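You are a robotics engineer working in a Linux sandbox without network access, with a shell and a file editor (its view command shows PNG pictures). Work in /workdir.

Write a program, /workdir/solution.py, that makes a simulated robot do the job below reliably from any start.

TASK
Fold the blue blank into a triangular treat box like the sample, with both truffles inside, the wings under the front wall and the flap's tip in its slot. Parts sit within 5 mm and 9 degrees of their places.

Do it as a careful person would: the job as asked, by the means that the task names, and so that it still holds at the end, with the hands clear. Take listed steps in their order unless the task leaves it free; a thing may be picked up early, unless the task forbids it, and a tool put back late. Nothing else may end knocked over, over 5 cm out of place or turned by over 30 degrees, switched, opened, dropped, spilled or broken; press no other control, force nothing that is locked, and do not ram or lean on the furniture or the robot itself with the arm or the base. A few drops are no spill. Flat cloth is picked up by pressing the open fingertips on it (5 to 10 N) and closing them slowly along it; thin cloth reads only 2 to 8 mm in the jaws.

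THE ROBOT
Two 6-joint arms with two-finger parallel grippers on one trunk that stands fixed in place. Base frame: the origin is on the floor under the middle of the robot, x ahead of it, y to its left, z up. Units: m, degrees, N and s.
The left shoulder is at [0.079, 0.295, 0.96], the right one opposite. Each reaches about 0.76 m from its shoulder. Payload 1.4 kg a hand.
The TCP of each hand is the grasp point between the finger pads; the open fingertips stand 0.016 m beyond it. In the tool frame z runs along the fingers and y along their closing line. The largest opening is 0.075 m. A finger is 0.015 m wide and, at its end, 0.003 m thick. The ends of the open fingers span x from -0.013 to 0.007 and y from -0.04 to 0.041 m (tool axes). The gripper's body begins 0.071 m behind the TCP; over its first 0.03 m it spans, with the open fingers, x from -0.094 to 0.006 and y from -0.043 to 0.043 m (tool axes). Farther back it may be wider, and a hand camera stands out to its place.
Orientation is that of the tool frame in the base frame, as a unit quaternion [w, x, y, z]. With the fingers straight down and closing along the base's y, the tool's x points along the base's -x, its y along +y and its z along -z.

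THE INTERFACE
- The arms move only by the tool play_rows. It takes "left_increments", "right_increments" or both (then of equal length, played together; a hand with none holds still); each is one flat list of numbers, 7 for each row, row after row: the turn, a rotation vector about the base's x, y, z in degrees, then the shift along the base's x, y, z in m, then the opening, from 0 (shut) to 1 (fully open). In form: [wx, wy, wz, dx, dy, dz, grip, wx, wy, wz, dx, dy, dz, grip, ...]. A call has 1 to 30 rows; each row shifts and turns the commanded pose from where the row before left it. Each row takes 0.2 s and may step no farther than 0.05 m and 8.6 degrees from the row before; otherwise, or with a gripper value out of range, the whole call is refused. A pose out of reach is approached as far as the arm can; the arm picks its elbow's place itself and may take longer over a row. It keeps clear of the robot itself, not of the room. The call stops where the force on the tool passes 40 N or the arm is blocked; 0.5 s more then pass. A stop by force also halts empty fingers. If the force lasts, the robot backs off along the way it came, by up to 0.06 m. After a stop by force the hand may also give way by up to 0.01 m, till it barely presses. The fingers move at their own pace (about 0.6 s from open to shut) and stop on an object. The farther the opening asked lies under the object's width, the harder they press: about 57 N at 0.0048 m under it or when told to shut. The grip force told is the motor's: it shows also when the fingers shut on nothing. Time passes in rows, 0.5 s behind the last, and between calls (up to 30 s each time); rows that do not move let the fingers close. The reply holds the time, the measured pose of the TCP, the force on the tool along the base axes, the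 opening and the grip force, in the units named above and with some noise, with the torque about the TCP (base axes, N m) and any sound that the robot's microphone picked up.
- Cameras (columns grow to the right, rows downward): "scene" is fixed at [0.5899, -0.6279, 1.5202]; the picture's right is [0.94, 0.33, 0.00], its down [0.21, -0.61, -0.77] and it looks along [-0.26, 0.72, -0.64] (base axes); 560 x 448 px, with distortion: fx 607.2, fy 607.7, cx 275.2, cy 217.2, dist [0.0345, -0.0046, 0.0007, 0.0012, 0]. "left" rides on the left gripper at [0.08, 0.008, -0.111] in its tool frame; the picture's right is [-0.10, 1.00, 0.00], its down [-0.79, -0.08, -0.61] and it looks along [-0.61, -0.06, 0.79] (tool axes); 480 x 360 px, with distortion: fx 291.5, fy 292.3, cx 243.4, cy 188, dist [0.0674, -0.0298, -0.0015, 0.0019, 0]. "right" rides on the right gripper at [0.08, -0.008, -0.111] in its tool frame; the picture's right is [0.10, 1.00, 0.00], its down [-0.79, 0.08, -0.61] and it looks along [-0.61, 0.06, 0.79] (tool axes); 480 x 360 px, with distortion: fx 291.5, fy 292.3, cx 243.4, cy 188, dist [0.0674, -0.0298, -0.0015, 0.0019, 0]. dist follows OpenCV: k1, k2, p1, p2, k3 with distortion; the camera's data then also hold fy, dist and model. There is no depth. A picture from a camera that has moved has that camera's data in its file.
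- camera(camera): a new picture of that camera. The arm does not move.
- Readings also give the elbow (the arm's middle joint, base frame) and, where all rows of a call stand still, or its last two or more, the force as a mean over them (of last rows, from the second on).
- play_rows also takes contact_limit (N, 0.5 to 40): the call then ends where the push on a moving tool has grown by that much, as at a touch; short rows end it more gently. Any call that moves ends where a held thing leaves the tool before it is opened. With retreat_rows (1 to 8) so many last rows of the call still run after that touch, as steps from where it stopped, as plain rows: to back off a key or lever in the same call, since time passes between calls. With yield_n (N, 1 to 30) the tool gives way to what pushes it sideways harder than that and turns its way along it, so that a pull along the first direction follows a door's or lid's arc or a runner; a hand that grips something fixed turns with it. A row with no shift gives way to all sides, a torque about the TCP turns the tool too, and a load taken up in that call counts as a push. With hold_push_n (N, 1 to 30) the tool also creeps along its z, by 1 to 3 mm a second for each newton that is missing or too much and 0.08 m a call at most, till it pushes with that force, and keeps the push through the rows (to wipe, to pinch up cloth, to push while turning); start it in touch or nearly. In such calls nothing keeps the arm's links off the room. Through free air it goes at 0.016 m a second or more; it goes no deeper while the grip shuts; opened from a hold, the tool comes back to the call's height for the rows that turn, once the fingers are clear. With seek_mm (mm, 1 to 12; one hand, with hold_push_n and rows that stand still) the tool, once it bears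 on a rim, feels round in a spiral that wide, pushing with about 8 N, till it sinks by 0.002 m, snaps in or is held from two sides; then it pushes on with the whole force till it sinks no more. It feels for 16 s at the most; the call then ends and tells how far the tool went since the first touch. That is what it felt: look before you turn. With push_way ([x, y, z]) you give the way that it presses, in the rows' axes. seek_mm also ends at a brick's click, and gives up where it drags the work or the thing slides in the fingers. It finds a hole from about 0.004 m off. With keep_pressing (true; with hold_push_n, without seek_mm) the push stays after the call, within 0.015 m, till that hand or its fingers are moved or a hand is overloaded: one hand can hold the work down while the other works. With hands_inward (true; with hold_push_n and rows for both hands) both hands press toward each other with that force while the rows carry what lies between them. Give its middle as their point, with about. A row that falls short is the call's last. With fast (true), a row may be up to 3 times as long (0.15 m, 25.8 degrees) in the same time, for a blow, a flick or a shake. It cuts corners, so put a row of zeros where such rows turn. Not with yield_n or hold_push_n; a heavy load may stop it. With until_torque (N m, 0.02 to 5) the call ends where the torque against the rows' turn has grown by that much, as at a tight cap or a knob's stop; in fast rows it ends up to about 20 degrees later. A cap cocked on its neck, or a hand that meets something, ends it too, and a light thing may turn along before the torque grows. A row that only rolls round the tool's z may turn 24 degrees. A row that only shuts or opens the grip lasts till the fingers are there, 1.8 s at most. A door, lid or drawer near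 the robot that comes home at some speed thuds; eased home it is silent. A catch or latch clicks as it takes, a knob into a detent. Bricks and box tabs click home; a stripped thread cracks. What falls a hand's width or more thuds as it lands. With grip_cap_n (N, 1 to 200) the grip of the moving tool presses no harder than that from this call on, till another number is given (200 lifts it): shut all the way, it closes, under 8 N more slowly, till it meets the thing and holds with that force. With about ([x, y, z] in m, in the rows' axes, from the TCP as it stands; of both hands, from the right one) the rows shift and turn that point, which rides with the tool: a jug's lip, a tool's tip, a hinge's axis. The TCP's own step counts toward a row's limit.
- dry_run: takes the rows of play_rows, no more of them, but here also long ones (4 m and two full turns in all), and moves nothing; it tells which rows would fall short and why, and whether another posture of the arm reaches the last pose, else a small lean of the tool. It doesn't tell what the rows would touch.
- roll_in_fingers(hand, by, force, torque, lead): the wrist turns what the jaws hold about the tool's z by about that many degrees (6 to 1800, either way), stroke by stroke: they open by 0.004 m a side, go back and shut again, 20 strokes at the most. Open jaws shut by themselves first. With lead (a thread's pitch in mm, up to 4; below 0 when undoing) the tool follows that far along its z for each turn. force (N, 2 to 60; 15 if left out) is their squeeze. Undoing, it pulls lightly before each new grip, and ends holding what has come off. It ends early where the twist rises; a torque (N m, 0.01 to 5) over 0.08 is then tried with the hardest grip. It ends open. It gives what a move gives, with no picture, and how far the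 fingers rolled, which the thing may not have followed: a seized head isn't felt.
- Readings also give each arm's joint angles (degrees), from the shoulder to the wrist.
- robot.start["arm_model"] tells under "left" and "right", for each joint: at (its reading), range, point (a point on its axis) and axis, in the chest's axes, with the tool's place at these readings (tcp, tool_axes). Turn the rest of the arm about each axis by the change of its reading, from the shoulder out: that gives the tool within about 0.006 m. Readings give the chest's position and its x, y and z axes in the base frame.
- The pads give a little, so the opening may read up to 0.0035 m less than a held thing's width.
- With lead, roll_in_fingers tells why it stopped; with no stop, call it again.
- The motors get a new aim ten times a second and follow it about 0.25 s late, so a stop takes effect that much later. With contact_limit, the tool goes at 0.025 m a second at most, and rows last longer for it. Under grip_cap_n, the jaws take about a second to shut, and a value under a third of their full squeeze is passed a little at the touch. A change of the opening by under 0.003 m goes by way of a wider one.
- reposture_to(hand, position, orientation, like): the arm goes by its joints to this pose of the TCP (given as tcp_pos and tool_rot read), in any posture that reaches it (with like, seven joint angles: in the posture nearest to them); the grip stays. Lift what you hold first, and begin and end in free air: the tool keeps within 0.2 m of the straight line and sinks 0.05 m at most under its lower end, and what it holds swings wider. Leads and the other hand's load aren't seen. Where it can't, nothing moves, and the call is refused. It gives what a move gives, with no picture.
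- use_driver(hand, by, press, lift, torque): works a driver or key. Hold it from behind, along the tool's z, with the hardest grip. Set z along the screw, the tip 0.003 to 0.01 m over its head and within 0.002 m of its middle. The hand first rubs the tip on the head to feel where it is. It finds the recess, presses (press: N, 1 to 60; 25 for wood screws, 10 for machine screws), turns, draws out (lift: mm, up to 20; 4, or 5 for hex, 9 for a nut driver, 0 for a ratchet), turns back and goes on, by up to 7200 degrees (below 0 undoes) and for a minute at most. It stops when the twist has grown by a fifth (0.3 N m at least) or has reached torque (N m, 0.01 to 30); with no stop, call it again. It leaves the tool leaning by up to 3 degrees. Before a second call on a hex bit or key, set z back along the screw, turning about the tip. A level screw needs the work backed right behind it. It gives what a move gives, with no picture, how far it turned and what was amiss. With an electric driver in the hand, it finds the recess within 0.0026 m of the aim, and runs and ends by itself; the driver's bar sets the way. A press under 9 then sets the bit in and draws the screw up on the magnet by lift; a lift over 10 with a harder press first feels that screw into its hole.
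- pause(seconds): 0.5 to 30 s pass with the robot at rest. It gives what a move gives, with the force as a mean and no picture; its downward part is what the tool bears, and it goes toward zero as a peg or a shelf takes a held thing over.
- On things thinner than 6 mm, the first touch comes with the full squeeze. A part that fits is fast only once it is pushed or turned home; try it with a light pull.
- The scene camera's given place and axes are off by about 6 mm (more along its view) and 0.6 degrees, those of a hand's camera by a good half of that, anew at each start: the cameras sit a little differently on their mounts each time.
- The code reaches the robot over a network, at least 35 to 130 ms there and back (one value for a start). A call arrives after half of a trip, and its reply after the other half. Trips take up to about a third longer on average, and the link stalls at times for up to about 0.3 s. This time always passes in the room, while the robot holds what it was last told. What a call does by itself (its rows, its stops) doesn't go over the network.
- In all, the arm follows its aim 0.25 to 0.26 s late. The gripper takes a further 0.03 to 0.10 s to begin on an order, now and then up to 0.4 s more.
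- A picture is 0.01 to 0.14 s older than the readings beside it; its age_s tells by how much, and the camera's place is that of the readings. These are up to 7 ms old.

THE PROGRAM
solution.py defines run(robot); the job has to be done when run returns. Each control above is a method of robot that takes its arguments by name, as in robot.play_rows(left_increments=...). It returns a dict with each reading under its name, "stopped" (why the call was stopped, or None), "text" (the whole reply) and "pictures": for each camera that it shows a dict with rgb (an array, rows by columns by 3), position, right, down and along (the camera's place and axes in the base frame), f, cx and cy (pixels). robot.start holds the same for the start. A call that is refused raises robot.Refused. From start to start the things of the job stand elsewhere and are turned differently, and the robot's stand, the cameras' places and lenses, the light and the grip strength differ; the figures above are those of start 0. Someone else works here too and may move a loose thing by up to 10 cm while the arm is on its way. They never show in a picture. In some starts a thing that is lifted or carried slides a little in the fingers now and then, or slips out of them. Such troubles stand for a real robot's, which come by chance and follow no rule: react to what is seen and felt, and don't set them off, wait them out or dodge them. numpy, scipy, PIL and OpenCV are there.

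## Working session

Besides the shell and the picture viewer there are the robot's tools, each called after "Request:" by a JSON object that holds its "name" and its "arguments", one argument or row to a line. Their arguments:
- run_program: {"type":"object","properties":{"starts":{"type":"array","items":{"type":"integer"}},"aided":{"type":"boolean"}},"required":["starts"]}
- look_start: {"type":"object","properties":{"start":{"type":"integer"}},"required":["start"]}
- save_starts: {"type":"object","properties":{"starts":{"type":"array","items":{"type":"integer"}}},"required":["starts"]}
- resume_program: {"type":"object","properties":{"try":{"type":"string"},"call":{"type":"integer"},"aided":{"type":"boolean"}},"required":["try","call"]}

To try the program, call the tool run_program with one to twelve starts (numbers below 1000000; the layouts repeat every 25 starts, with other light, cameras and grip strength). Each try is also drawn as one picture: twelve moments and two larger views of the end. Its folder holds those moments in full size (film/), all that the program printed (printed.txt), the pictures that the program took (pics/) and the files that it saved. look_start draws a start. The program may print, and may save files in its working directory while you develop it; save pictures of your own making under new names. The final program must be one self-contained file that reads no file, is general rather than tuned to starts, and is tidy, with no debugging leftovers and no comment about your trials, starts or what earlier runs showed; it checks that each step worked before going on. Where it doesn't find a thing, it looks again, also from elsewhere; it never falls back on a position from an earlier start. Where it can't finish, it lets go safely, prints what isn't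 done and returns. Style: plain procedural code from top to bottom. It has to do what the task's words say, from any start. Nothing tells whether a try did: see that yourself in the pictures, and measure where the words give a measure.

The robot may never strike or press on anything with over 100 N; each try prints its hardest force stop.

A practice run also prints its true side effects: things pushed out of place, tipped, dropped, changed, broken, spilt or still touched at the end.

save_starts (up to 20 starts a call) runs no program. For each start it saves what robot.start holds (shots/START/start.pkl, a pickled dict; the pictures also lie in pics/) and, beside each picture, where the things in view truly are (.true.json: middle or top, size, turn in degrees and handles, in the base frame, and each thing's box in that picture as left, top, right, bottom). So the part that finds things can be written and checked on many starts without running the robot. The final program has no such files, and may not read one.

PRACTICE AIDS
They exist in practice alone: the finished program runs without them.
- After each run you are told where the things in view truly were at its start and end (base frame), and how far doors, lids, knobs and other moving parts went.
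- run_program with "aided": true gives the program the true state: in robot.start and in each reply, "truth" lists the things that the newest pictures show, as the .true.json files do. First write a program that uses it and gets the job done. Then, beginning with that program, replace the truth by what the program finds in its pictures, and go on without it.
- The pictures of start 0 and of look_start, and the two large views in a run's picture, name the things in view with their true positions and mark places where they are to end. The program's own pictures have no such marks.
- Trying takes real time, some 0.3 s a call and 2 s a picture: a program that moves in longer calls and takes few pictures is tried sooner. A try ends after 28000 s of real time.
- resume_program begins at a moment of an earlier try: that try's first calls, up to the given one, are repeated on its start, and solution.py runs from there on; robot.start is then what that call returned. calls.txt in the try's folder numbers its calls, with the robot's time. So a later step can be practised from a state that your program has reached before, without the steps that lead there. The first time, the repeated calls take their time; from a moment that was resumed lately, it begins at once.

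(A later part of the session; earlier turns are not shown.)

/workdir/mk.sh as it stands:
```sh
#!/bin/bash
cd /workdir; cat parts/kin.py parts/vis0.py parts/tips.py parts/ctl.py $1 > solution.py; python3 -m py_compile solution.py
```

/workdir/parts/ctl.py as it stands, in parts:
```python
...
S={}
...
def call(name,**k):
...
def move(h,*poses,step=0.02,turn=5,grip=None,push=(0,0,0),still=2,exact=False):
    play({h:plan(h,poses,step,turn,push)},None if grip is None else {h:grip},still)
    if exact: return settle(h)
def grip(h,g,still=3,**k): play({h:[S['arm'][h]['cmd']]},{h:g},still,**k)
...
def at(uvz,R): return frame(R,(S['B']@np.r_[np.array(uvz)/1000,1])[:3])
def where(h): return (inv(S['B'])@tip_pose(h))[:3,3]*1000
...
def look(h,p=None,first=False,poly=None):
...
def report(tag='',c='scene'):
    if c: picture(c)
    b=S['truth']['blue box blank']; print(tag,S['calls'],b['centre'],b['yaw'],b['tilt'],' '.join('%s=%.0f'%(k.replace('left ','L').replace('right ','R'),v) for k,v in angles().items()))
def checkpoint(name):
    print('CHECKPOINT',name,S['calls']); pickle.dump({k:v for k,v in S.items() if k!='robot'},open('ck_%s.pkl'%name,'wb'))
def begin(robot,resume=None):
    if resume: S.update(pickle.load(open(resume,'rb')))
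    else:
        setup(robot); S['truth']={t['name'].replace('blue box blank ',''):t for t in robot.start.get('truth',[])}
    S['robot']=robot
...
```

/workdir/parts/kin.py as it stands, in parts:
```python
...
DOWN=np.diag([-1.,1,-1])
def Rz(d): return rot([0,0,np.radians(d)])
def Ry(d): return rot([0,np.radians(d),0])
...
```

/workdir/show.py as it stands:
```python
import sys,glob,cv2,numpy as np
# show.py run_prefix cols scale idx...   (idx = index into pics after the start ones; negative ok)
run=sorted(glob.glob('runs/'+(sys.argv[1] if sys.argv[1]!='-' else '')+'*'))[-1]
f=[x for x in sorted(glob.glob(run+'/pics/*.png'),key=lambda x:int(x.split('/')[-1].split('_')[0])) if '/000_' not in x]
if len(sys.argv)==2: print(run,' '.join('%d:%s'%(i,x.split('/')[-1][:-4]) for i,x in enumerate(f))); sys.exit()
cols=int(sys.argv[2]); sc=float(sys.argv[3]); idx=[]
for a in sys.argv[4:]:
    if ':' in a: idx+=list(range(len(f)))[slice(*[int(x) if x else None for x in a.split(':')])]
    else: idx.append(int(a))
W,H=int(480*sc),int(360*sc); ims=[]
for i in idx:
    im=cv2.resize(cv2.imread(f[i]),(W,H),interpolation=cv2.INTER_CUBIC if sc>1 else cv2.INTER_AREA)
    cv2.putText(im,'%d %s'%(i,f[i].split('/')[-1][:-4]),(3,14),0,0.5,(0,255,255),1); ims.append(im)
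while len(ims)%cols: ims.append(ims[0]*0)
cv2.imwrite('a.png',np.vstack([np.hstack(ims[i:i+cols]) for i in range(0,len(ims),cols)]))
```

```bash
cd /workdir; ls; cat parts/ctl.py; cat e2.py
```

```text
__pycache__
a.png
an1.py
an2.py
an3.py
an4.py
an5.py
b.png
ba.py
e1.py
e2.py
geo.py
lib_dev.py
m0.png
m12.png
m18.png
m6.png
mk.sh
obs.pkl
parts
pics
rect.py
runs
shots
show.py
solution.py
start0
top.py
HANDS=('left','right')
SLACK=np.radians([0.38,1.3,0.68,0.95,0.8,0.72]); SAG=np.radians([0,-0.3,0,-0.1,0,0])
STIFF=np.array([80,80,80,10,10,10.])
TIP=np.array([0.004,0,0.015])
S={}
def setup(robot):
    r=robot.start; S.update(arm={},calls=0,last=r)
    for h in HANDS:
        a=make_arm(r,h); a['q']=ik(a,read_pose(r,h),a['at']); a['cmd']=a['q'].copy(); a['off']=np.zeros(6); a['grip']=1.0
        a['way']=np.zeros(6); a['aim']=a['q'].copy(); a['push']=np.zeros(6)
        s=1 if h=='left' else -1
        U,_,V=np.linalg.svd(np.array([[-.0975*s,-.7871,-.609],[.9952,-.077*s,-.0597*s],[0,-.612,.7908]]))
        a['mount_read']=frame(U@V,[0.08,0.008*s,-0.111]); a['mount']=a['mount_read'].copy()
        S['arm'][h]=a
def call(name,**k):
    r=getattr(S['robot'],name)(**k); S['calls']+=1
    if 'truth' in r and r['truth']:
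        for t in r['truth']: S.setdefault('truth',{})[t['name'].replace('blue box blank ','')]=t
    if 'left_tcp_pos' in r:
        S['last']=r
        for h in HANDS: S['arm'][h]['q']=ik(S['arm'][h],read_pose(r,h),read_q(r,h))
    if r.get('stopped'): print('STOP',S['calls'],r['stopped'])
    return r
def tip_pose(h):
    a=S['arm'][h]; return fk(a,a['q']+a['off'])@frame(np.eye(3),TIP)
def solve(h,T,q=None):
    a=S['arm'][h]; return ik(a,T@frame(np.eye(3),-TIP),(a['aim'] if q is None else q)+a['off'])-a['off']
def reachable(h,q):
    a=S['arm'][h]; return bool((q>a['range'][:,0]+0.06).all() and (q<a['range'][:,1]-0.06).all() and q[2]>0.3)
def play(cmds,grips=None,still=2,**k):
    """cmds: hand -> joint commands, one for each row."""
    rows={h:[] for h in cmds}
    for i in range(max(len(c) for c in cmds.values())+still):
        new={}
        for h,c in cmds.items():
            a=S['arm'][h]; T=fk(a,a['cmd']); a['cmd']=c[min(i,len(c)-1)]; N=fk(a,a['cmd'])
            g=np.atleast_1d((grips or {}).get(h,a['grip'])); a['grip']=float(g[min(i,len(g)-1)])
            new[h]=np.r_[np.degrees(rotvec(N[:3,:3]@T[:3,:3].T)),(N-T)[:3,3]]
        m=int(max(max(np.linalg.norm(v[:3])/8.4,np.linalg.norm(v[3:])/0.048) for v in new.values()))+1
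        for h,v in new.items(): rows[h]+=[[*v/m,S['arm'][h]['grip']]]*m
    n=len(rows[h])
    parts=-(-n//30); size=-(-n//parts)
    for i in range(0,n,size):
        r=call('play_rows',**{h+'_increments':[float(x) for x in np.ravel(v[i:i+size])] for h,v in rows.items()},**k)
    return r
def between(A,Bp,step,turn):
    w=rotvec(Bp[:3,:3]@A[:3,:3].T); d=(Bp-A)[:3,3]
    n=int(max(1,np.ceil(np.linalg.norm(d)/step),np.ceil(np.degrees(np.linalg.norm(w))/turn)))
    return [frame(rot(w*t)@A[:3,:3],A[:3,3]+d*t) for t in np.arange(1,n+1)/n]
def plan(h,poses,step=0.02,turn=5,push=None):
    a=S['arm'][h]; T=fk(a,a['aim']+a['off'])@frame(np.eye(3),TIP); Q=[a['aim']]
    for P in poses:
        for X in between(T,P,step,turn): Q.append(solve(h,X,Q[-1]))
        T=P
    bad=[q for q in Q[1:] if not reachable(h,q)]
    if bad: raise RuntimeError('out of reach %s %s'%(h,np.degrees(bad[-1]).round()))
    out=[]; now=a['q']
    for i,q in enumerate(Q[1:]):
        d=q-now; a['way']=np.clip(a['way']+d/np.radians(0.12),-1,1); now=q
        if push is not None: a['push']=fk(a,q,True)[1][:3].T@np.asarray(push,float)/STIFF
        out.append(q+SAG+SLACK*a['way']+a['push'])
    a['aim']=Q[-1]
    return out
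def settle(h,tol=0.0008,tries=4):
    a=S['arm'][h]
    for _ in range(tries):
        err=np.linalg.norm((fk(a,a['aim'])@frame(np.eye(3),TIP)-fk(a,a['q'])@frame(np.eye(3),TIP))[:3,3])
        if err<tol: break
        if err>0.015: raise RuntimeError('%s hand fell short by %.3f: %s'%(h,err,S['last']['text']))
        e=a['aim']-a['q']; lag=a['cmd']-a['q']-SAG; s=np.sign(e)
        arm=np.linalg.norm(fk(a,a['q'],True)[1][:3],axis=0); go=np.abs(e)*arm>tol/3
        a['way']=np.where(go,s,0)
        play({h:[np.where(go,a['aim']+s*np.maximum(SLACK*0.9,s*lag),a['q']+lag*0.5)+SAG]},still=2)
    return np.linalg.norm((fk(a,a['aim'])@frame(np.eye(3),TIP)-fk(a,a['q'])@frame(np.eye(3),TIP))[:3,3])
def move(h,*poses,step=0.02,turn=5,grip=None,push=(0,0,0),still=2,exact=False):
    play({h:plan(h,poses,step,turn,push)},None if grip is None else {h:grip},still)
    if exact: return settle(h)
def grip(h,g,still=3,**k): play({h:[S['arm'][h]['cmd']]},{h:g},still,**k)
def picture(c): return call('camera',camera=c)['pictures'][c]
def tool(yaw,tilt,roll=0,lean=0): return Rz(yaw)@Rx(lean)@Ry(-tilt)@DOWN@Rz(roll)
def at(uvz,R): return frame(R,(S['B']@np.r_[np.array(uvz)/1000,1])[:3])
def where(h): return (inv(S['B'])@tip_pose(h))[:3,3]*1000
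def heading(h,p): a=S['arm'][h]['point'][0]; return np.degrees(np.arctan2(p[1]-a[1],p[0]-a[0]))
def calibrate(h,p):
    a=S['arm'][h]; M=a['mount_read']; ends=np.array([[.006,-.0393,.015],[.006,.0393,.015]])
    t=[tip_pixel(p,x) for x in project(p,M,ends)]
    if t[0] is None or t[1] is None: return False
    d=rays(p,t)@M[:3,:3].T; k=np.linalg.lstsq(np.c_[-d[0],d[1]],ends[1]-ends[0],rcond=None)[0]
    a['mount']=frame(M[:3,:3],ends.mean(0)-(d[0]*k[0]+d[1]*k[1])/2); return True
def look(h,p=None,first=False,poly=None):
    a=S['arm'][h]; p=p or picture(h); q=ik(a,cam_pose(p)@inv(a['mount_read']),a['q']); a['q']=q
    C=inv(S['B'])@fk(a,q+a['off'])@a['mount']
    if first: C=coarse(p,C,outline())
    f=fit_cam(p,C,outline(),(25,15,8,4,3,3) if first else (12,8,4,3,3))
    if f is None: print('no fit'); return p
    old=where(h); aim=fk(a,a['aim']+a['off'])
    a['off']=ik(a,S['B']@f[0]@inv(a['mount']),q+a['off'])-q
    print(h,'look',S['calls'],f[2].sum(),f[1].std().round(2),'tip',where(h).round(1),'jump',(where(h)-old).round(1))
    return p
def angles():
    return {k:S['truth'][k]['now'] for k in('left end','left wing','right end','right wing','front','back','flap','tip') if k in S['truth']}
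def true_B():
    T=S['truth']; b=np.array(T['blue box blank']['centre']); y=T['blue box blank']['yaw']
    return frame(Rz(y),[b[0],b[1],0.75])
def report(tag='',c='scene'):
    if c: picture(c)
    b=S['truth']['blue box blank']; print(tag,S['calls'],b['centre'],b['yaw'],b['tilt'],' '.join('%s=%.0f'%(k.replace('left ','L').replace('right ','R'),v) for k,v in angles().items()))
def checkpoint(name):
    print('CHECKPOINT',name,S['calls']); pickle.dump({k:v for k,v in S.items() if k!='robot'},open('ck_%s.pkl'%name,'wb'))
def begin(robot,resume=None):
    if resume: S.update(pickle.load(open(resume,'rb')))
    else:
        setup(robot); S['truth']={t['name'].replace('blue box blank ',''):t for t in robot.start.get('truth',[])}
    S['robot']=robot
def dry(h,*poses):
    a=S['arm'][h]; T=fk(a,a['cmd']); rows=[]
    for P in poses:
        N=fk(a,solve(h,P)); rows+=[*np.degrees(rotvec(N[:3,:3]@T[:3,:3].T)),*(N-T)[:3,3],a['grip']]; T=N
    return call('dry_run',**{h+'_increments':[float(x) for x in rows]})
def run(robot):
    begin(robot,'/workdir/runs/007_start17/ck_cal.pkl')
    h='left'; R=tool(6,10)
    move(h,at([0,0,30],R),grip=1); look(h); move(h,at([0,0,0],R),step=0.005,push=(0,0,-3))
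    move(h,frame(tool(0,10),[0.362,0.12,0.75]),step=0.006,push=(-1,0,-3)); report('dragged',h)
    move(h,frame(tool(0,10),[0.362,0.12,0.79])); report('up',h); S['B']=true_B(); look(h,first=True)
    checkpoint('edge')
    def P(r,a,n=0,extra=0):
        s,c=np.sin(np.radians(a)),np.cos(np.radians(a))
        return at([-50-r*c+n*s,8,1+r*s+n*c],tool(0,90-a-extra,90))
    move(h,P(80,30,0,0),grip=0.6); look(h)
    move(h,at([-125,8,10],tool(0,60,90)),grip=0.6); look(h)
    move(h,at([-88,8,1],tool(0,60,90)),step=0.005); report('around',h); report()
    move(h,P(35,15,0,15),step=0.003,grip=0.25); report('lift',h)
    move(h,P(33,30),step=0.003,grip=0); report(('pinch',S['last']['left_width']),h); report()
    checkpoint('pinch')
    for a in (30,45,60,90,110,125):
        move(h,*[P(33,x) for x in np.linspace(max(30,a-30),a,5)],step=0.004,grip=0); report('at %d'%a,h)
        grip(h,0.6); report('open',h)
        if a==60: call('pause',seconds=20); report('later',h)
        grip(h,0)
    report()
```

```bash
cd /workdir; cat parts/kin.py parts/vis0.py parts/tips.py; cat runs/015_start17/printed.txt | tail -50
```

```text
import numpy as np, pickle, time, cv2
from scipy.spatial.transform import Rotation as Rot
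np.set_printoptions(precision=4,suppress=True,linewidth=200)
J6=[0,1,3,4,5,6]
def rot(v): return cv2.Rodrigues(np.asarray(v,float))[0]
def rotvec(R): return Rot.from_matrix(R).as_rotvec()
def frame(R,p):
    T=np.eye(4); T[:3,:3]=R; T[:3,3]=p; return T
def inv(T): return frame(T[:3,:3].T,-T[:3,:3].T@T[:3,3])
def about(axis,point,ang):
    R=rot(np.asarray(axis,float)*ang); return frame(R,point-R@np.asarray(point,float))
def read_pose(r,h):
    q=r[h+'_tool_rot']; return frame(Rot.from_quat([q[1],q[2],q[3],q[0]]).as_matrix(),r[h+'_tcp_pos'])
def read_q(r,h): return np.radians(r[h+'_joint angles'])[J6]
def make_arm(start,h):
    m=start['arm_model'][h]; c=np.array(start['chest position'])
    ax=np.array(m['axis'])[J6]; ax/=np.linalg.norm(ax,axis=1)[:,None]
    U,_,V=np.linalg.svd(np.array(m['tool_axes']).T)
    return dict(at=np.radians(m['at'])[J6],axis=ax,point=np.array(m['point'])[J6]+c,range=np.radians(m['range'])[J6],tool=frame(U@V,np.array(m['tcp'])+c))
def fk(a,q,jac=False):
    T=np.eye(4); W=[];P=[]
    for i in range(6):
        W.append(T[:3,:3]@a['axis'][i]); P.append(T[:3,:3]@a['point'][i]+T[:3,3])
        T=T@about(a['axis'][i],a['point'][i],q[i]-a['at'][i])
    T=T@a['tool']
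    if not jac: return T
    W=np.array(W);P=np.array(P)
    return T,np.vstack([np.cross(W,T[:3,3]-P).T,W.T]),P
def ik(a,T,q):
    q=np.array(q)
    for _ in range(30):
        F,J,_p=fk(a,q,True)
        e=np.r_[T[:3,3]-F[:3,3],rotvec(T[:3,:3]@F[:3,:3].T)]
        if np.abs(e).max()<1e-6: break
        d=np.linalg.solve(J.T@J+1e-6*np.eye(6),J.T@e)
        q+=d*min(1,0.4/np.abs(d).max())
    return q
DOWN=np.diag([-1.,1,-1])
def Rz(d): return rot([0,0,np.radians(d)])
def Ry(d): return rot([0,np.radians(d),0])
def Rx(d): return rot([np.radians(d),0,0])
HALF=np.array([[5.9,160.5],[9.05,151.35],[50,107.2],[50,33.4],[108.4,-0.25],[103.15,-2.9],[103.0,-27.9],[68.8,-47.6],[55.5,-30.4],[50,-33.2],[50,-102.95]])/1000
def outline(half=HALF): return np.vstack([half,half[::-1]*[-1,1]])
def cam_pose(p): 
    U,_,V=np.linalg.svd(np.c_[p['right'],p['down'],p['along']]); return frame(U@V,p['position'])
def project(p,C,X):
    Y=(np.asarray(X)-C[:3,3])@C[:3,:3]; z=np.maximum(Y[...,2],1e-3)
    x,y=Y[...,0]/z,Y[...,1]/z; k1,k2,p1,p2,_=p['dist']; r2=np.minimum(x*x+y*y,2.0); g=1+k1*r2+k2*r2*r2
    return np.stack([p['f']*(x*g+2*p1*x*y+p2*(r2+2*x*x))+p['cx'],p['fy']*(y*g+p1*(r2+2*y*y)+2*p2*x*y)+p['cy']],-1)
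def sample(img,uv):
    uv=uv.astype(np.float32); s=uv.shape[:-1]; uv=uv.reshape(len(uv),-1,2)
    return cv2.remap(img,uv[...,0],uv[...,1],cv2.INTER_LINEAR,borderMode=cv2.BORDER_CONSTANT,borderValue=np.nan).reshape(s+img.shape[2:])
def blueness(p):
    a=p['rgb'].astype(np.float32); s=a.sum(2)
    b=(a[...,2]-a[...,0])/(s+30)
    dark=cv2.dilate((cv2.GaussianBlur(a.max(2),(0,0),0.7)<95).astype(np.uint8),np.ones((3,3),np.uint8))>0
    b[dark]=np.nan
    return b
def edge_points(poly,step=0.003,z=0.0008):
    X=[];N=[];I=[]
    for i,(a,b) in enumerate(zip(poly,np.roll(poly,-1,0))):
        L=np.linalg.norm(b-a); n=max(1,int((L-0.003)/step)); t=(b-a)/L
        for s in (np.linspace(0.002,L-0.002,n) if n>1 else [L/2]): X.append([*(a+t*s),z]); N.append([-t[1],t[0],0]); I.append((i,s/L))
    return np.array(X),np.array(N),np.array(I)
def find_edges(p,b,C,X,N,reach):
    uv=project(p,C,X); tn=project(p,C,X+np.cross([0,0,1],N)*5e-4)-uv
    n=np.c_[tn[:,1],-tn[:,0]]; n/=np.linalg.norm(n,axis=1)[:,None]+1e-12
    n*=np.sign(((project(p,C,X+N*5e-4)-uv)*n).sum(1))[:,None]
    s=np.arange(-reach-3,reach+3.01,0.5)
    t=np.c_[-n[:,1],n[:,0]]
    prof=sum(sample(b,uv[:,None]+s[None,:,None]*n[:,None]+k*t[:,None]) for k in(-1,0,1))/3
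    k=np.r_[np.ones(6),0,-np.ones(6)]/6
    g=np.stack([prof[:,i:i+len(s)-12]*k[i] for i in range(13)]).sum(0)
    g=np.nan_to_num(g,nan=-1); j=g.argmax(1); r=np.arange(len(j)); best=g[r,j]
    w=np.stack([prof[r,j+i] for i in range(13)],1)
    hi,lo=w[:,:2].mean(1),w[:,-2:].mean(1)
    off=s[j+6]+(((w-lo[:,None])/(hi-lo+1e-9)[:,None]).sum(1)-6.5)*0.5
    ok=(best>0.05)&(j>0)&(j<g.shape[1]-1)&np.isfinite(off)
    return uv+(np.nan_to_num(off)[:,None]-0.23)*n,n,ok
def nudge(C,d): return frame(rot(d[3:])@C[:3,:3],C[:3,3]+d[:3])
def fit_cam(p,C,poly,reaches=(25,15,8,4,3,3)):
    b=blueness(p); X,N,I=edge_points(poly)
    for reach in reaches:
        m,n,ok=find_edges(p,b,C,X,N,reach)
        if ok.sum()<20: return None
        for it in range(4):
            f=lambda c:((project(p,c,X[ok])-m[ok])*n[ok]).sum(1)
            e=f(C); J=np.stack([(f(nudge(C,d))-e)/1e-5 for d in np.eye(6)*1e-5],1)
            w=1/(1+(e/(reach/5))**2)
            C=nudge(C,-np.linalg.solve((J.T*w)@J+np.diag([1e3]*3+[1e2]*3)*(reach/3)**2,(J.T*w)@e))
    return C,e,ok,m,n
def coarse(p,C,poly,span=0.03):
    b=np.nan_to_num(np.clip((blueness(p)-0.01)*30,-1,1)); S=500
    g=np.arange(-0.22,0.22,1/S); u,v=np.meshgrid(g,g+0.03)
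    top=np.nan_to_num(sample(b,project(p,C,np.stack([u,v,0*u],-1))))
    best=(-1e9,)
    for yaw in range(-8,9,2):
        t=np.zeros((180,180),np.uint8); q=poly@Rz(yaw)[:2,:2].T
        cv2.fillPoly(t,[np.round((q-[-0.18,-0.15])*S).astype(np.int32)],1)
        t=2.*t-cv2.dilate(t,np.ones((11,11),np.uint8))
        s=cv2.matchTemplate(top,t.astype(np.float32),cv2.TM_CCORR); j=np.unravel_index(s.argmax(),s.shape)
        best=max(best,(s.max(),yaw,(j[1]-20)/S,(j[0]-20)/S))
    return inv(frame(Rz(best[1]),[best[2],best[3],0]))@C
def rays(p,uv):
    K=np.array([[p['f'],0,p['cx']],[0,p['fy'],p['cy']],[0,0,1]])
    n=cv2.undistortPoints(np.asarray(uv,float).reshape(-1,1,2),K,np.array(p['dist']))[:,0]
    return np.c_[n,np.ones(len(n))]
def tip_pixel(p,guess):
    """The end of the dark finger that points up the picture near guess."""
    S=6; u0,v0=int(guess[0])-32,int(guess[1])-28
    g=p['rgb'][v0:v0+64,u0:u0+64].astype(np.float32).mean(2)
    lo=np.percentile(g[-10:],8); hi=np.median(g[:30])
    if hi-lo<50: return None
    m=(cv2.resize(g,None,fx=S,fy=S,interpolation=cv2.INTER_CUBIC)<(lo+hi)/2).astype(np.uint8)
    m=cv2.morphologyEx(m,cv2.MORPH_OPEN,np.ones((11,11),np.uint8))
    n,lab=cv2.connectedComponents(m); m=lab==np.bincount(lab[-1],minlength=2)[1:].argmax()+1
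    w=m.sum(1); top=np.argmax(w>=3*S)
    if top<S or top>54*S or not 4*S<w[top+2*S]<10*S: return None
    u=np.nonzero(m[top+S:top+2*S])[1].mean()
    return np.array([u0+(u+.5)/S-.5,v0+top/S-.5])
left look 21 140 0.19 tip [-0.8  0.8 32.1] jump [1.6 0.1 1.3]
dragged 24 [0.392, 0.112, 0.751] 3.0 0 Lend=0 Lwing=0 Rend=0 Rwing=0 front=0 back=0 flap=0 tip=-0
up 26 [0.391, 0.112, 0.751] 3.0 0 Lend=0 Lwing=0 Rend=0 Rwing=0 front=0 back=0 flap=0 tip=-0
left look 27 168 0.19 tip [-27.9   9.7  41.5] jump [-0.3  0.9 -1. ]
CHECKPOINT edge 27
left look 29 112 0.19 tip [-91.4   7.5  38.8] jump [ 2.  -0.7 -1.2]
left look 31 111 0.17 tip [-91.2   7.5  39.1] jump [-0.1  0.   0.1]
around 33 [0.391, 0.112, 0.751] 3.0 0 Lend=0 Lwing=0 Rend=0 Rwing=0 front=0 back=0 flap=0 tip=-0
 34 [0.391, 0.112, 0.751] 3.0 0 Lend=0 Lwing=0 Rend=0 Rwing=0 front=0 back=0 flap=0 tip=-0
lift 36 [0.391, 0.112, 0.751] 3.0 0 Lend=0 Lwing=0 Rend=0 Rwing=0 front=0 back=0 flap=0 tip=-0
('pinch', 0.0) 38 [0.391, 0.112, 0.751] 3.0 0 Lend=0 Lwing=0 Rend=0 Rwing=0 front=0 back=0 flap=0 tip=-0
 39 [0.391, 0.112, 0.751] 3.0 0 Lend=0 Lwing=0 Rend=0 Rwing=0 front=0 back=0 flap=0 tip=-0
CHECKPOINT pinch 39
at 30 41 [0.391, 0.112, 0.751] 3.0 0 Lend=0 Lwing=0 Rend=0 Rwing=0 front=0 back=0 flap=0 tip=-0
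open 43 [0.391, 0.112, 0.751] 3.0 0 Lend=0 Lwing=0 Rend=0 Rwing=0 front=0 back=0 flap=0 tip=-0
at 45 46 [0.391, 0.112, 0.751] 3.0 0 Lend=0 Lwing=0 Rend=0 Rwing=0 front=0 back=0 flap=0 tip=-0
open 48 [0.391, 0.112, 0.751] 3.0 0 Lend=0 Lwing=0 Rend=0 Rwing=0 front=0 back=0 flap=0 tip=-0
at 60 51 [0.391, 0.112, 0.751] 3.0 0 Lend=0 Lwing=0 Rend=0 Rwing=0 front=0 back=0 flap=0 tip=-0
open 53 [0.391, 0.112, 0.751] 3.0 0 Lend=0 Lwing=0 Rend=0 Rwing=0 front=0 back=0 flap=0 tip=-0
later 55 [0.391, 0.112, 0.751] 3.0 0 Lend=0 Lwing=0 Rend=0 Rwing=0 front=0 back=0 flap=0 tip=-0
at 90 58 [0.391, 0.112, 0.751] 3.0 0 Lend=0 Lwing=0 Rend=0 Rwing=0 front=0 back=0 flap=0 tip=-0
open 60 [0.391, 0.112, 0.751] 3.0 0 Lend=0 Lwing=0 Rend=0 Rwing=0 front=0 back=0 flap=0 tip=-0
at 110 63 [0.391, 0.112, 0.751] 3.0 0 Lend=0 Lwing=0 Rend=0 Rwing=0 front=0 back=0 flap=0 tip=-0
open 65 [0.391, 0.112, 0.751] 3.0 0 Lend=0 Lwing=0 Rend=0 Rwing=0 front=0 back=0 flap=0 tip=-0
Traceback (most recent call last):
  File "solution.py", line 257, in run
    move(h,*[P(33,x) for x in np.linspace(max(30,a-30),a,5)],step=0.004,grip=0); report('at %d'%a,h)
    ~~~~^^^^^^^^^^^^^^^^^^^^^^^^^^^^^^^^^^^^^^^^^^^^^^^^^^^^^^^^^^^^^^^^^^^^^^^
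  File "solution.py", line 196, in move
    play({h:plan(h,poses,step,turn,push)},None if grip is None else {h:grip},still)
            ~~~~^^^^^^^^^^^^^^^^^^^^^^^^
  File "solution.py", line 176, in plan
    if bad: raise RuntimeError('out of reach %s %s'%(h,np.degrees(bad[-1]).round()))
            ^^^^^^^^^^^^^^^^^^^^^^^^^^^^^^^^^^^^^^^^^^^^^^^^^^^^^^^^^^^^^^^^^^^^^^^^
RuntimeError: out of reach left [ 30.  66.  55.  91.  74. -64.]
```

View /workdir/start0/pics/000_scene.png

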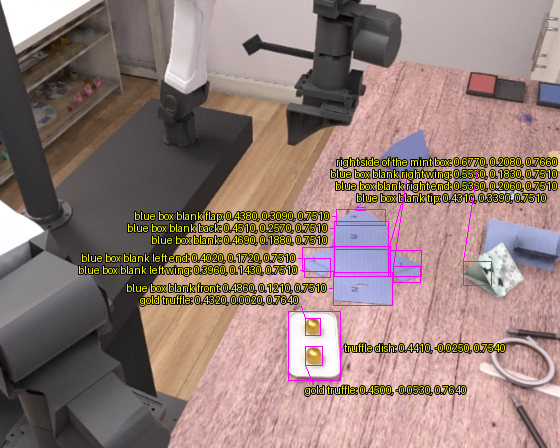

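```bash
cd /workdir; python show.py 015; ls runs/015_start17 runs/015_start17/film; cat runs/015_start17/calls.txt | head -40 | cut -c1-200; cat shots/0/pics/*scene*.true.json | head -150
```

```text
runs/015_start17 0:028_left 1:032_left 2:034_left 3:035_left 4:038_left 5:040_left 6:042_left 7:043_scene 8:045_left 9:047_left 10:048_scene 11:050_left 12:052_left 13:056_left 14:058_left 15:062_left 16:065_left 17:068_left 18:071_left 19:074_left 20:077_left 21:080_left
runs/015_start17:
calls.txt
ck_edge.pkl
ck_pinch.pkl
film
film.png
pics
printed.txt
solution.py

runs/015_start17/film:
00_26s.png
01_32s.png
02_38s.png
03_43s.png
04_47s.png
05_51s.png
06_62s.png
07_67s.png
08_88s.png
09_95s.png
10_101s.png
11_103s.png
1 2.9 s play_rows
2 2.9 s camera
3 4.4 s play_rows
4 5.6 s play_rows
5 6.9 s play_rows
6 8.1 s play_rows
7 9.3 s play_rows
8 9.3 s camera
9 12.0 s play_rows
10 16.0 s play_rows
11 19.9 s play_rows
12 20.0 s camera
13 21.4 s play_rows
14 22.6 s play_rows
15 23.9 s play_rows
16 25.1 s play_rows
17 26.2 s play_rows
18 26.3 s camera
19 29.5 s play_rows
20 32.3 s play_rows
21 32.4 s camera
22 34.8 s play_rows
23 37.8 s play_rows
24 37.9 s camera
25 39.2 s play_rows
26 39.3 s camera
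27 39.4 s camera
28 43.2 s play_rows
29 43.3 s camera
30 44.1 s play_rows
31 44.2 s camera
32 46.8 s play_rows
33 46.9 s camera
34 46.9 s camera
35 48.7 s play_rows
36 48.8 s camera
37 50.6 s play_rows
38 50.6 s camera
39 50.7 s camera
40 52.7 s play_rows
{"time_s": 0.0, "things": [{"name": "blue box blank", "centre": [0.469, 0.188, 0.751], "size": [0.1, 0.07, 0.002], "yaw": 14.0, "tilt": 0, "foot_top_z": [0.75, 0.751], "box": [334, 246, 390, 276]}, {"name": "gold truffle", "centre": [0.432, 0.002, 0.764], "size": [0.025, 0.025, 0.02], "yaw": -72.0, "tilt": 0, "foot_top_z": [0.754, 0.773], "box": [305, 318, 320, 335]}, {"name": "gold truffle", "centre": [0.45, -0.053, 0.764], "size": [0.025, 0.025, 0.02], "yaw": -72.0, "tilt": 0, "foot_top_z": [0.754, 0.773], "box": [305, 346, 322, 365]}, {"name": "blue box blank left end", "centre": [0.402, 0.172, 0.751], "moves": "turns", "axis": [-0.25, 0.97, 0.0], "pivot": [0.42, 0.176, 0.751], "now": 0.0, "shut_open": [90.0, 0.0], "box": [302, 247, 334, 271]}, {"name": "blue box blank left wing", "centre": [0.396, 0.143, 0.751], "handles": [[0.397, 0.138, 0.751]], "moves": "turns", "axis": [-0.96, 0.27, 0.0], "pivot": [0.396, 0.153, 0.751], "now": 0.0, "shut_open": [90.0, 0.0], "box": [304, 258, 330, 277]}, {"name": "ruler", "centre": [0.42, -0.43, 0.751], "size": [0.21, 0.034, 0.003], "yaw": -10.0, "tilt": 0, "foot_top_z": [0.75, 0.753]}, {"name": "blue box blank back", "centre": [0.451, 0.257, 0.751], "moves": "turns", "axis": [0.97, 0.25, 0.0], "pivot": [0.46, 0.222, 0.751], "now": 0.0, "shut_open": [120.0, 0.0], "box": [334, 221, 388, 249]}, {"name": "blue box blank flap", "centre": [0.438, 0.309, 0.751], "moves": "turns", "axis": [0.97, 0.25, 0.0], "pivot": [0.443, 0.292, 0.751], "now": 0.0, "shut_open": [120.0, 0.0], "box": [336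, 209, 385, 225]}, {"name": "blue box blank tip", "centre": [0.431, 0.339, 0.751], "moves": "turns", "axis": [0.97, 0.25, 0.0], "pivot": [0.432, 0.335, 0.751], "now": 0.0, "shut_open": [90.0, 0.0], "box": [356, 207, 365, 210]}, {"name": "blue box blank front", "centre": [0.486, 0.121, 0.751], "handles": [[0.476, 0.092, 0.751]], "moves": "turns", "axis": [-0.97, -0.25, 0.0], "pivot": [0.478, 0.154, 0.751], "now": 0.0, "shut_open": [120.0, 0.0], "box": [333, 272, 392, 305]}, {"name": "blue box blank right end", "centre": [0.536, 0.206, 0.751], "moves": "turns", "axis": [0.25, -0.97, 0.0], "pivot": [0.517, 0.201, 0.751], "now": 0.0, "shut_open": [90.0, 0.0], "box": [388, 250, 421, 276]}, {"name": "blue box blank right wing", "centre": [0.555, 0.183, 0.751], "handles": [[0.556, 0.179, 0.751]], "moves": "turns", "axis": [-0.72, -0.7, 0.0], "pivot": [0.55, 0.192, 0.751], "now": 0.0, "shut_open": [90.0, 0.0], "box": [393, 266, 420, 282]}, {"name": "truffle dish", "centre": [0.441, -0.025, 0.754], "size": [0.13, 0.08, 0.008], "yaw": -72.0, "tilt": 0, "foot_top_z": [0.75, 0.758], "box": [288, 311, 340, 380]}, {"name": "kitchen scale tare button", "centre": [0.604, -0.465, 0.769], "handles": [[0.604, -0.465, 0.771]], "moves": "slides", "axis": [0.0, 0.0, -1.0], "now": -0.0, "shut_open": [0.0, 0.002]}, {"name": "base of the mint box", "centre": [0.673, 0.243, 0.774], "moves": "turns", "axis": [-0.52, -0.85, 0.0], "pivot": [0.666, 0.247, 0.75], "now": -0.0, "shut_open": [0.0, 19.0]}, {"name": "right side of the mint box", "centre": [0.677, 0.208, 0.766], "moves": "turns", "axis": [-0.28, 0.17, -0.94], "pivot": [0.654, 0.212, 0.774], "now": 0.0, "shut_open": [0.0, 19.0], "box": [463, 261, 491, 285]}]}
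```

```bash
cd /workdir; python show.py 015 3 1 0 1 2 3 7 4
```

```text
(no output)
```

View /workdir/a.png

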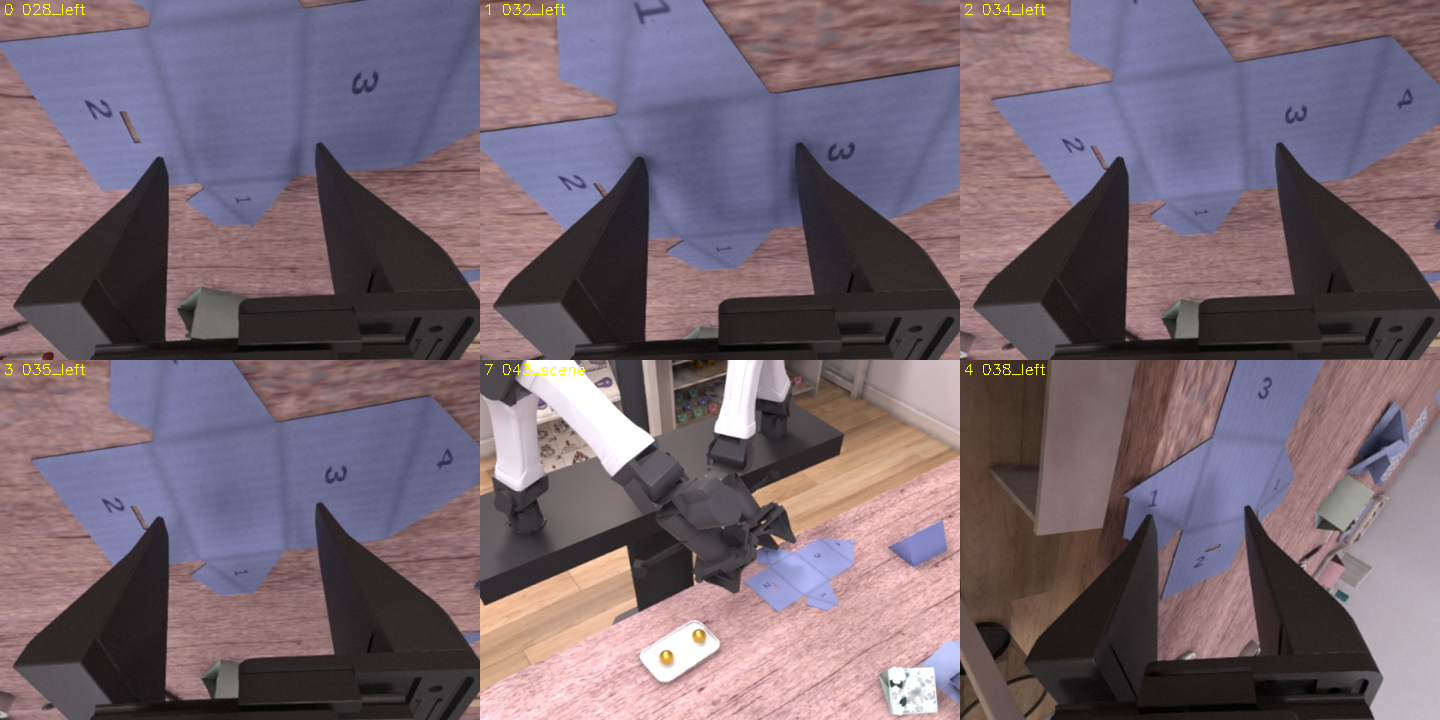

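```bash
cd /workdir; cat > e3.py <<'EOF'
def span(b,d,phi,w,side=1,tilt=0):
    """finger B's tip at b (blank mm), finger A in direction d (deg, blank frame), raised by phi."""
    yaw=np.degrees(np.arctan2(S['B'][1,0],S['B'][0,0]))+d
    R=Rz(yaw)@Ry(-phi)@Rz(90*side)@Ry(-tilt)@DOWN
    T=at(b,R); T[:3,3]+=Rz(yaw)@Ry(-phi)@np.array([w/2000,0,0]); return T
def st(tag,c='left'):
    r=S['last']; print('   w %.1f f %.1f'%(r['left_width']*1000,r['left_gripper_force']),'F',r['left_ft_force'],'tip',where('left').round(1),end=' '); report(tag,c)
def run(robot):
    begin(robot,'/workdir/runs/007_start17/ck_cal.pkl')
    h='left'; sd=-1
    move(h,span([31,-15,25],0,0,75,sd),grip=1); look(h)
    move(h,span([31,-15,8],0,0,75,sd),exact=True); look(h); move(h,span([31,-15,4],0,0,75,sd),exact=True); st('above',None)
    move(h,span([31,-15,0.5],0,-1.2,75,sd),push=(0,0,-7),still=3); st('down')
    checkpoint('down')
    grip(h,67/75); st('closed')
    grip(h,0,still=5,grip_cap_n=4); st('cap')
    w=S['last']['left_width']*1000
    for phi in (5,10,20,30,40):
        move(h,span([68.5-w/2,-15,1],0,phi,w,sd),turn=2.5,push=(0,0,-6)); st('phi %d'%phi)
    report('scene')
    grip(h,1); st('open'); call('pause',seconds=10); st('later'); report('scene')
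EOF
./mk.sh e3.py
```

```text
(no output)
```

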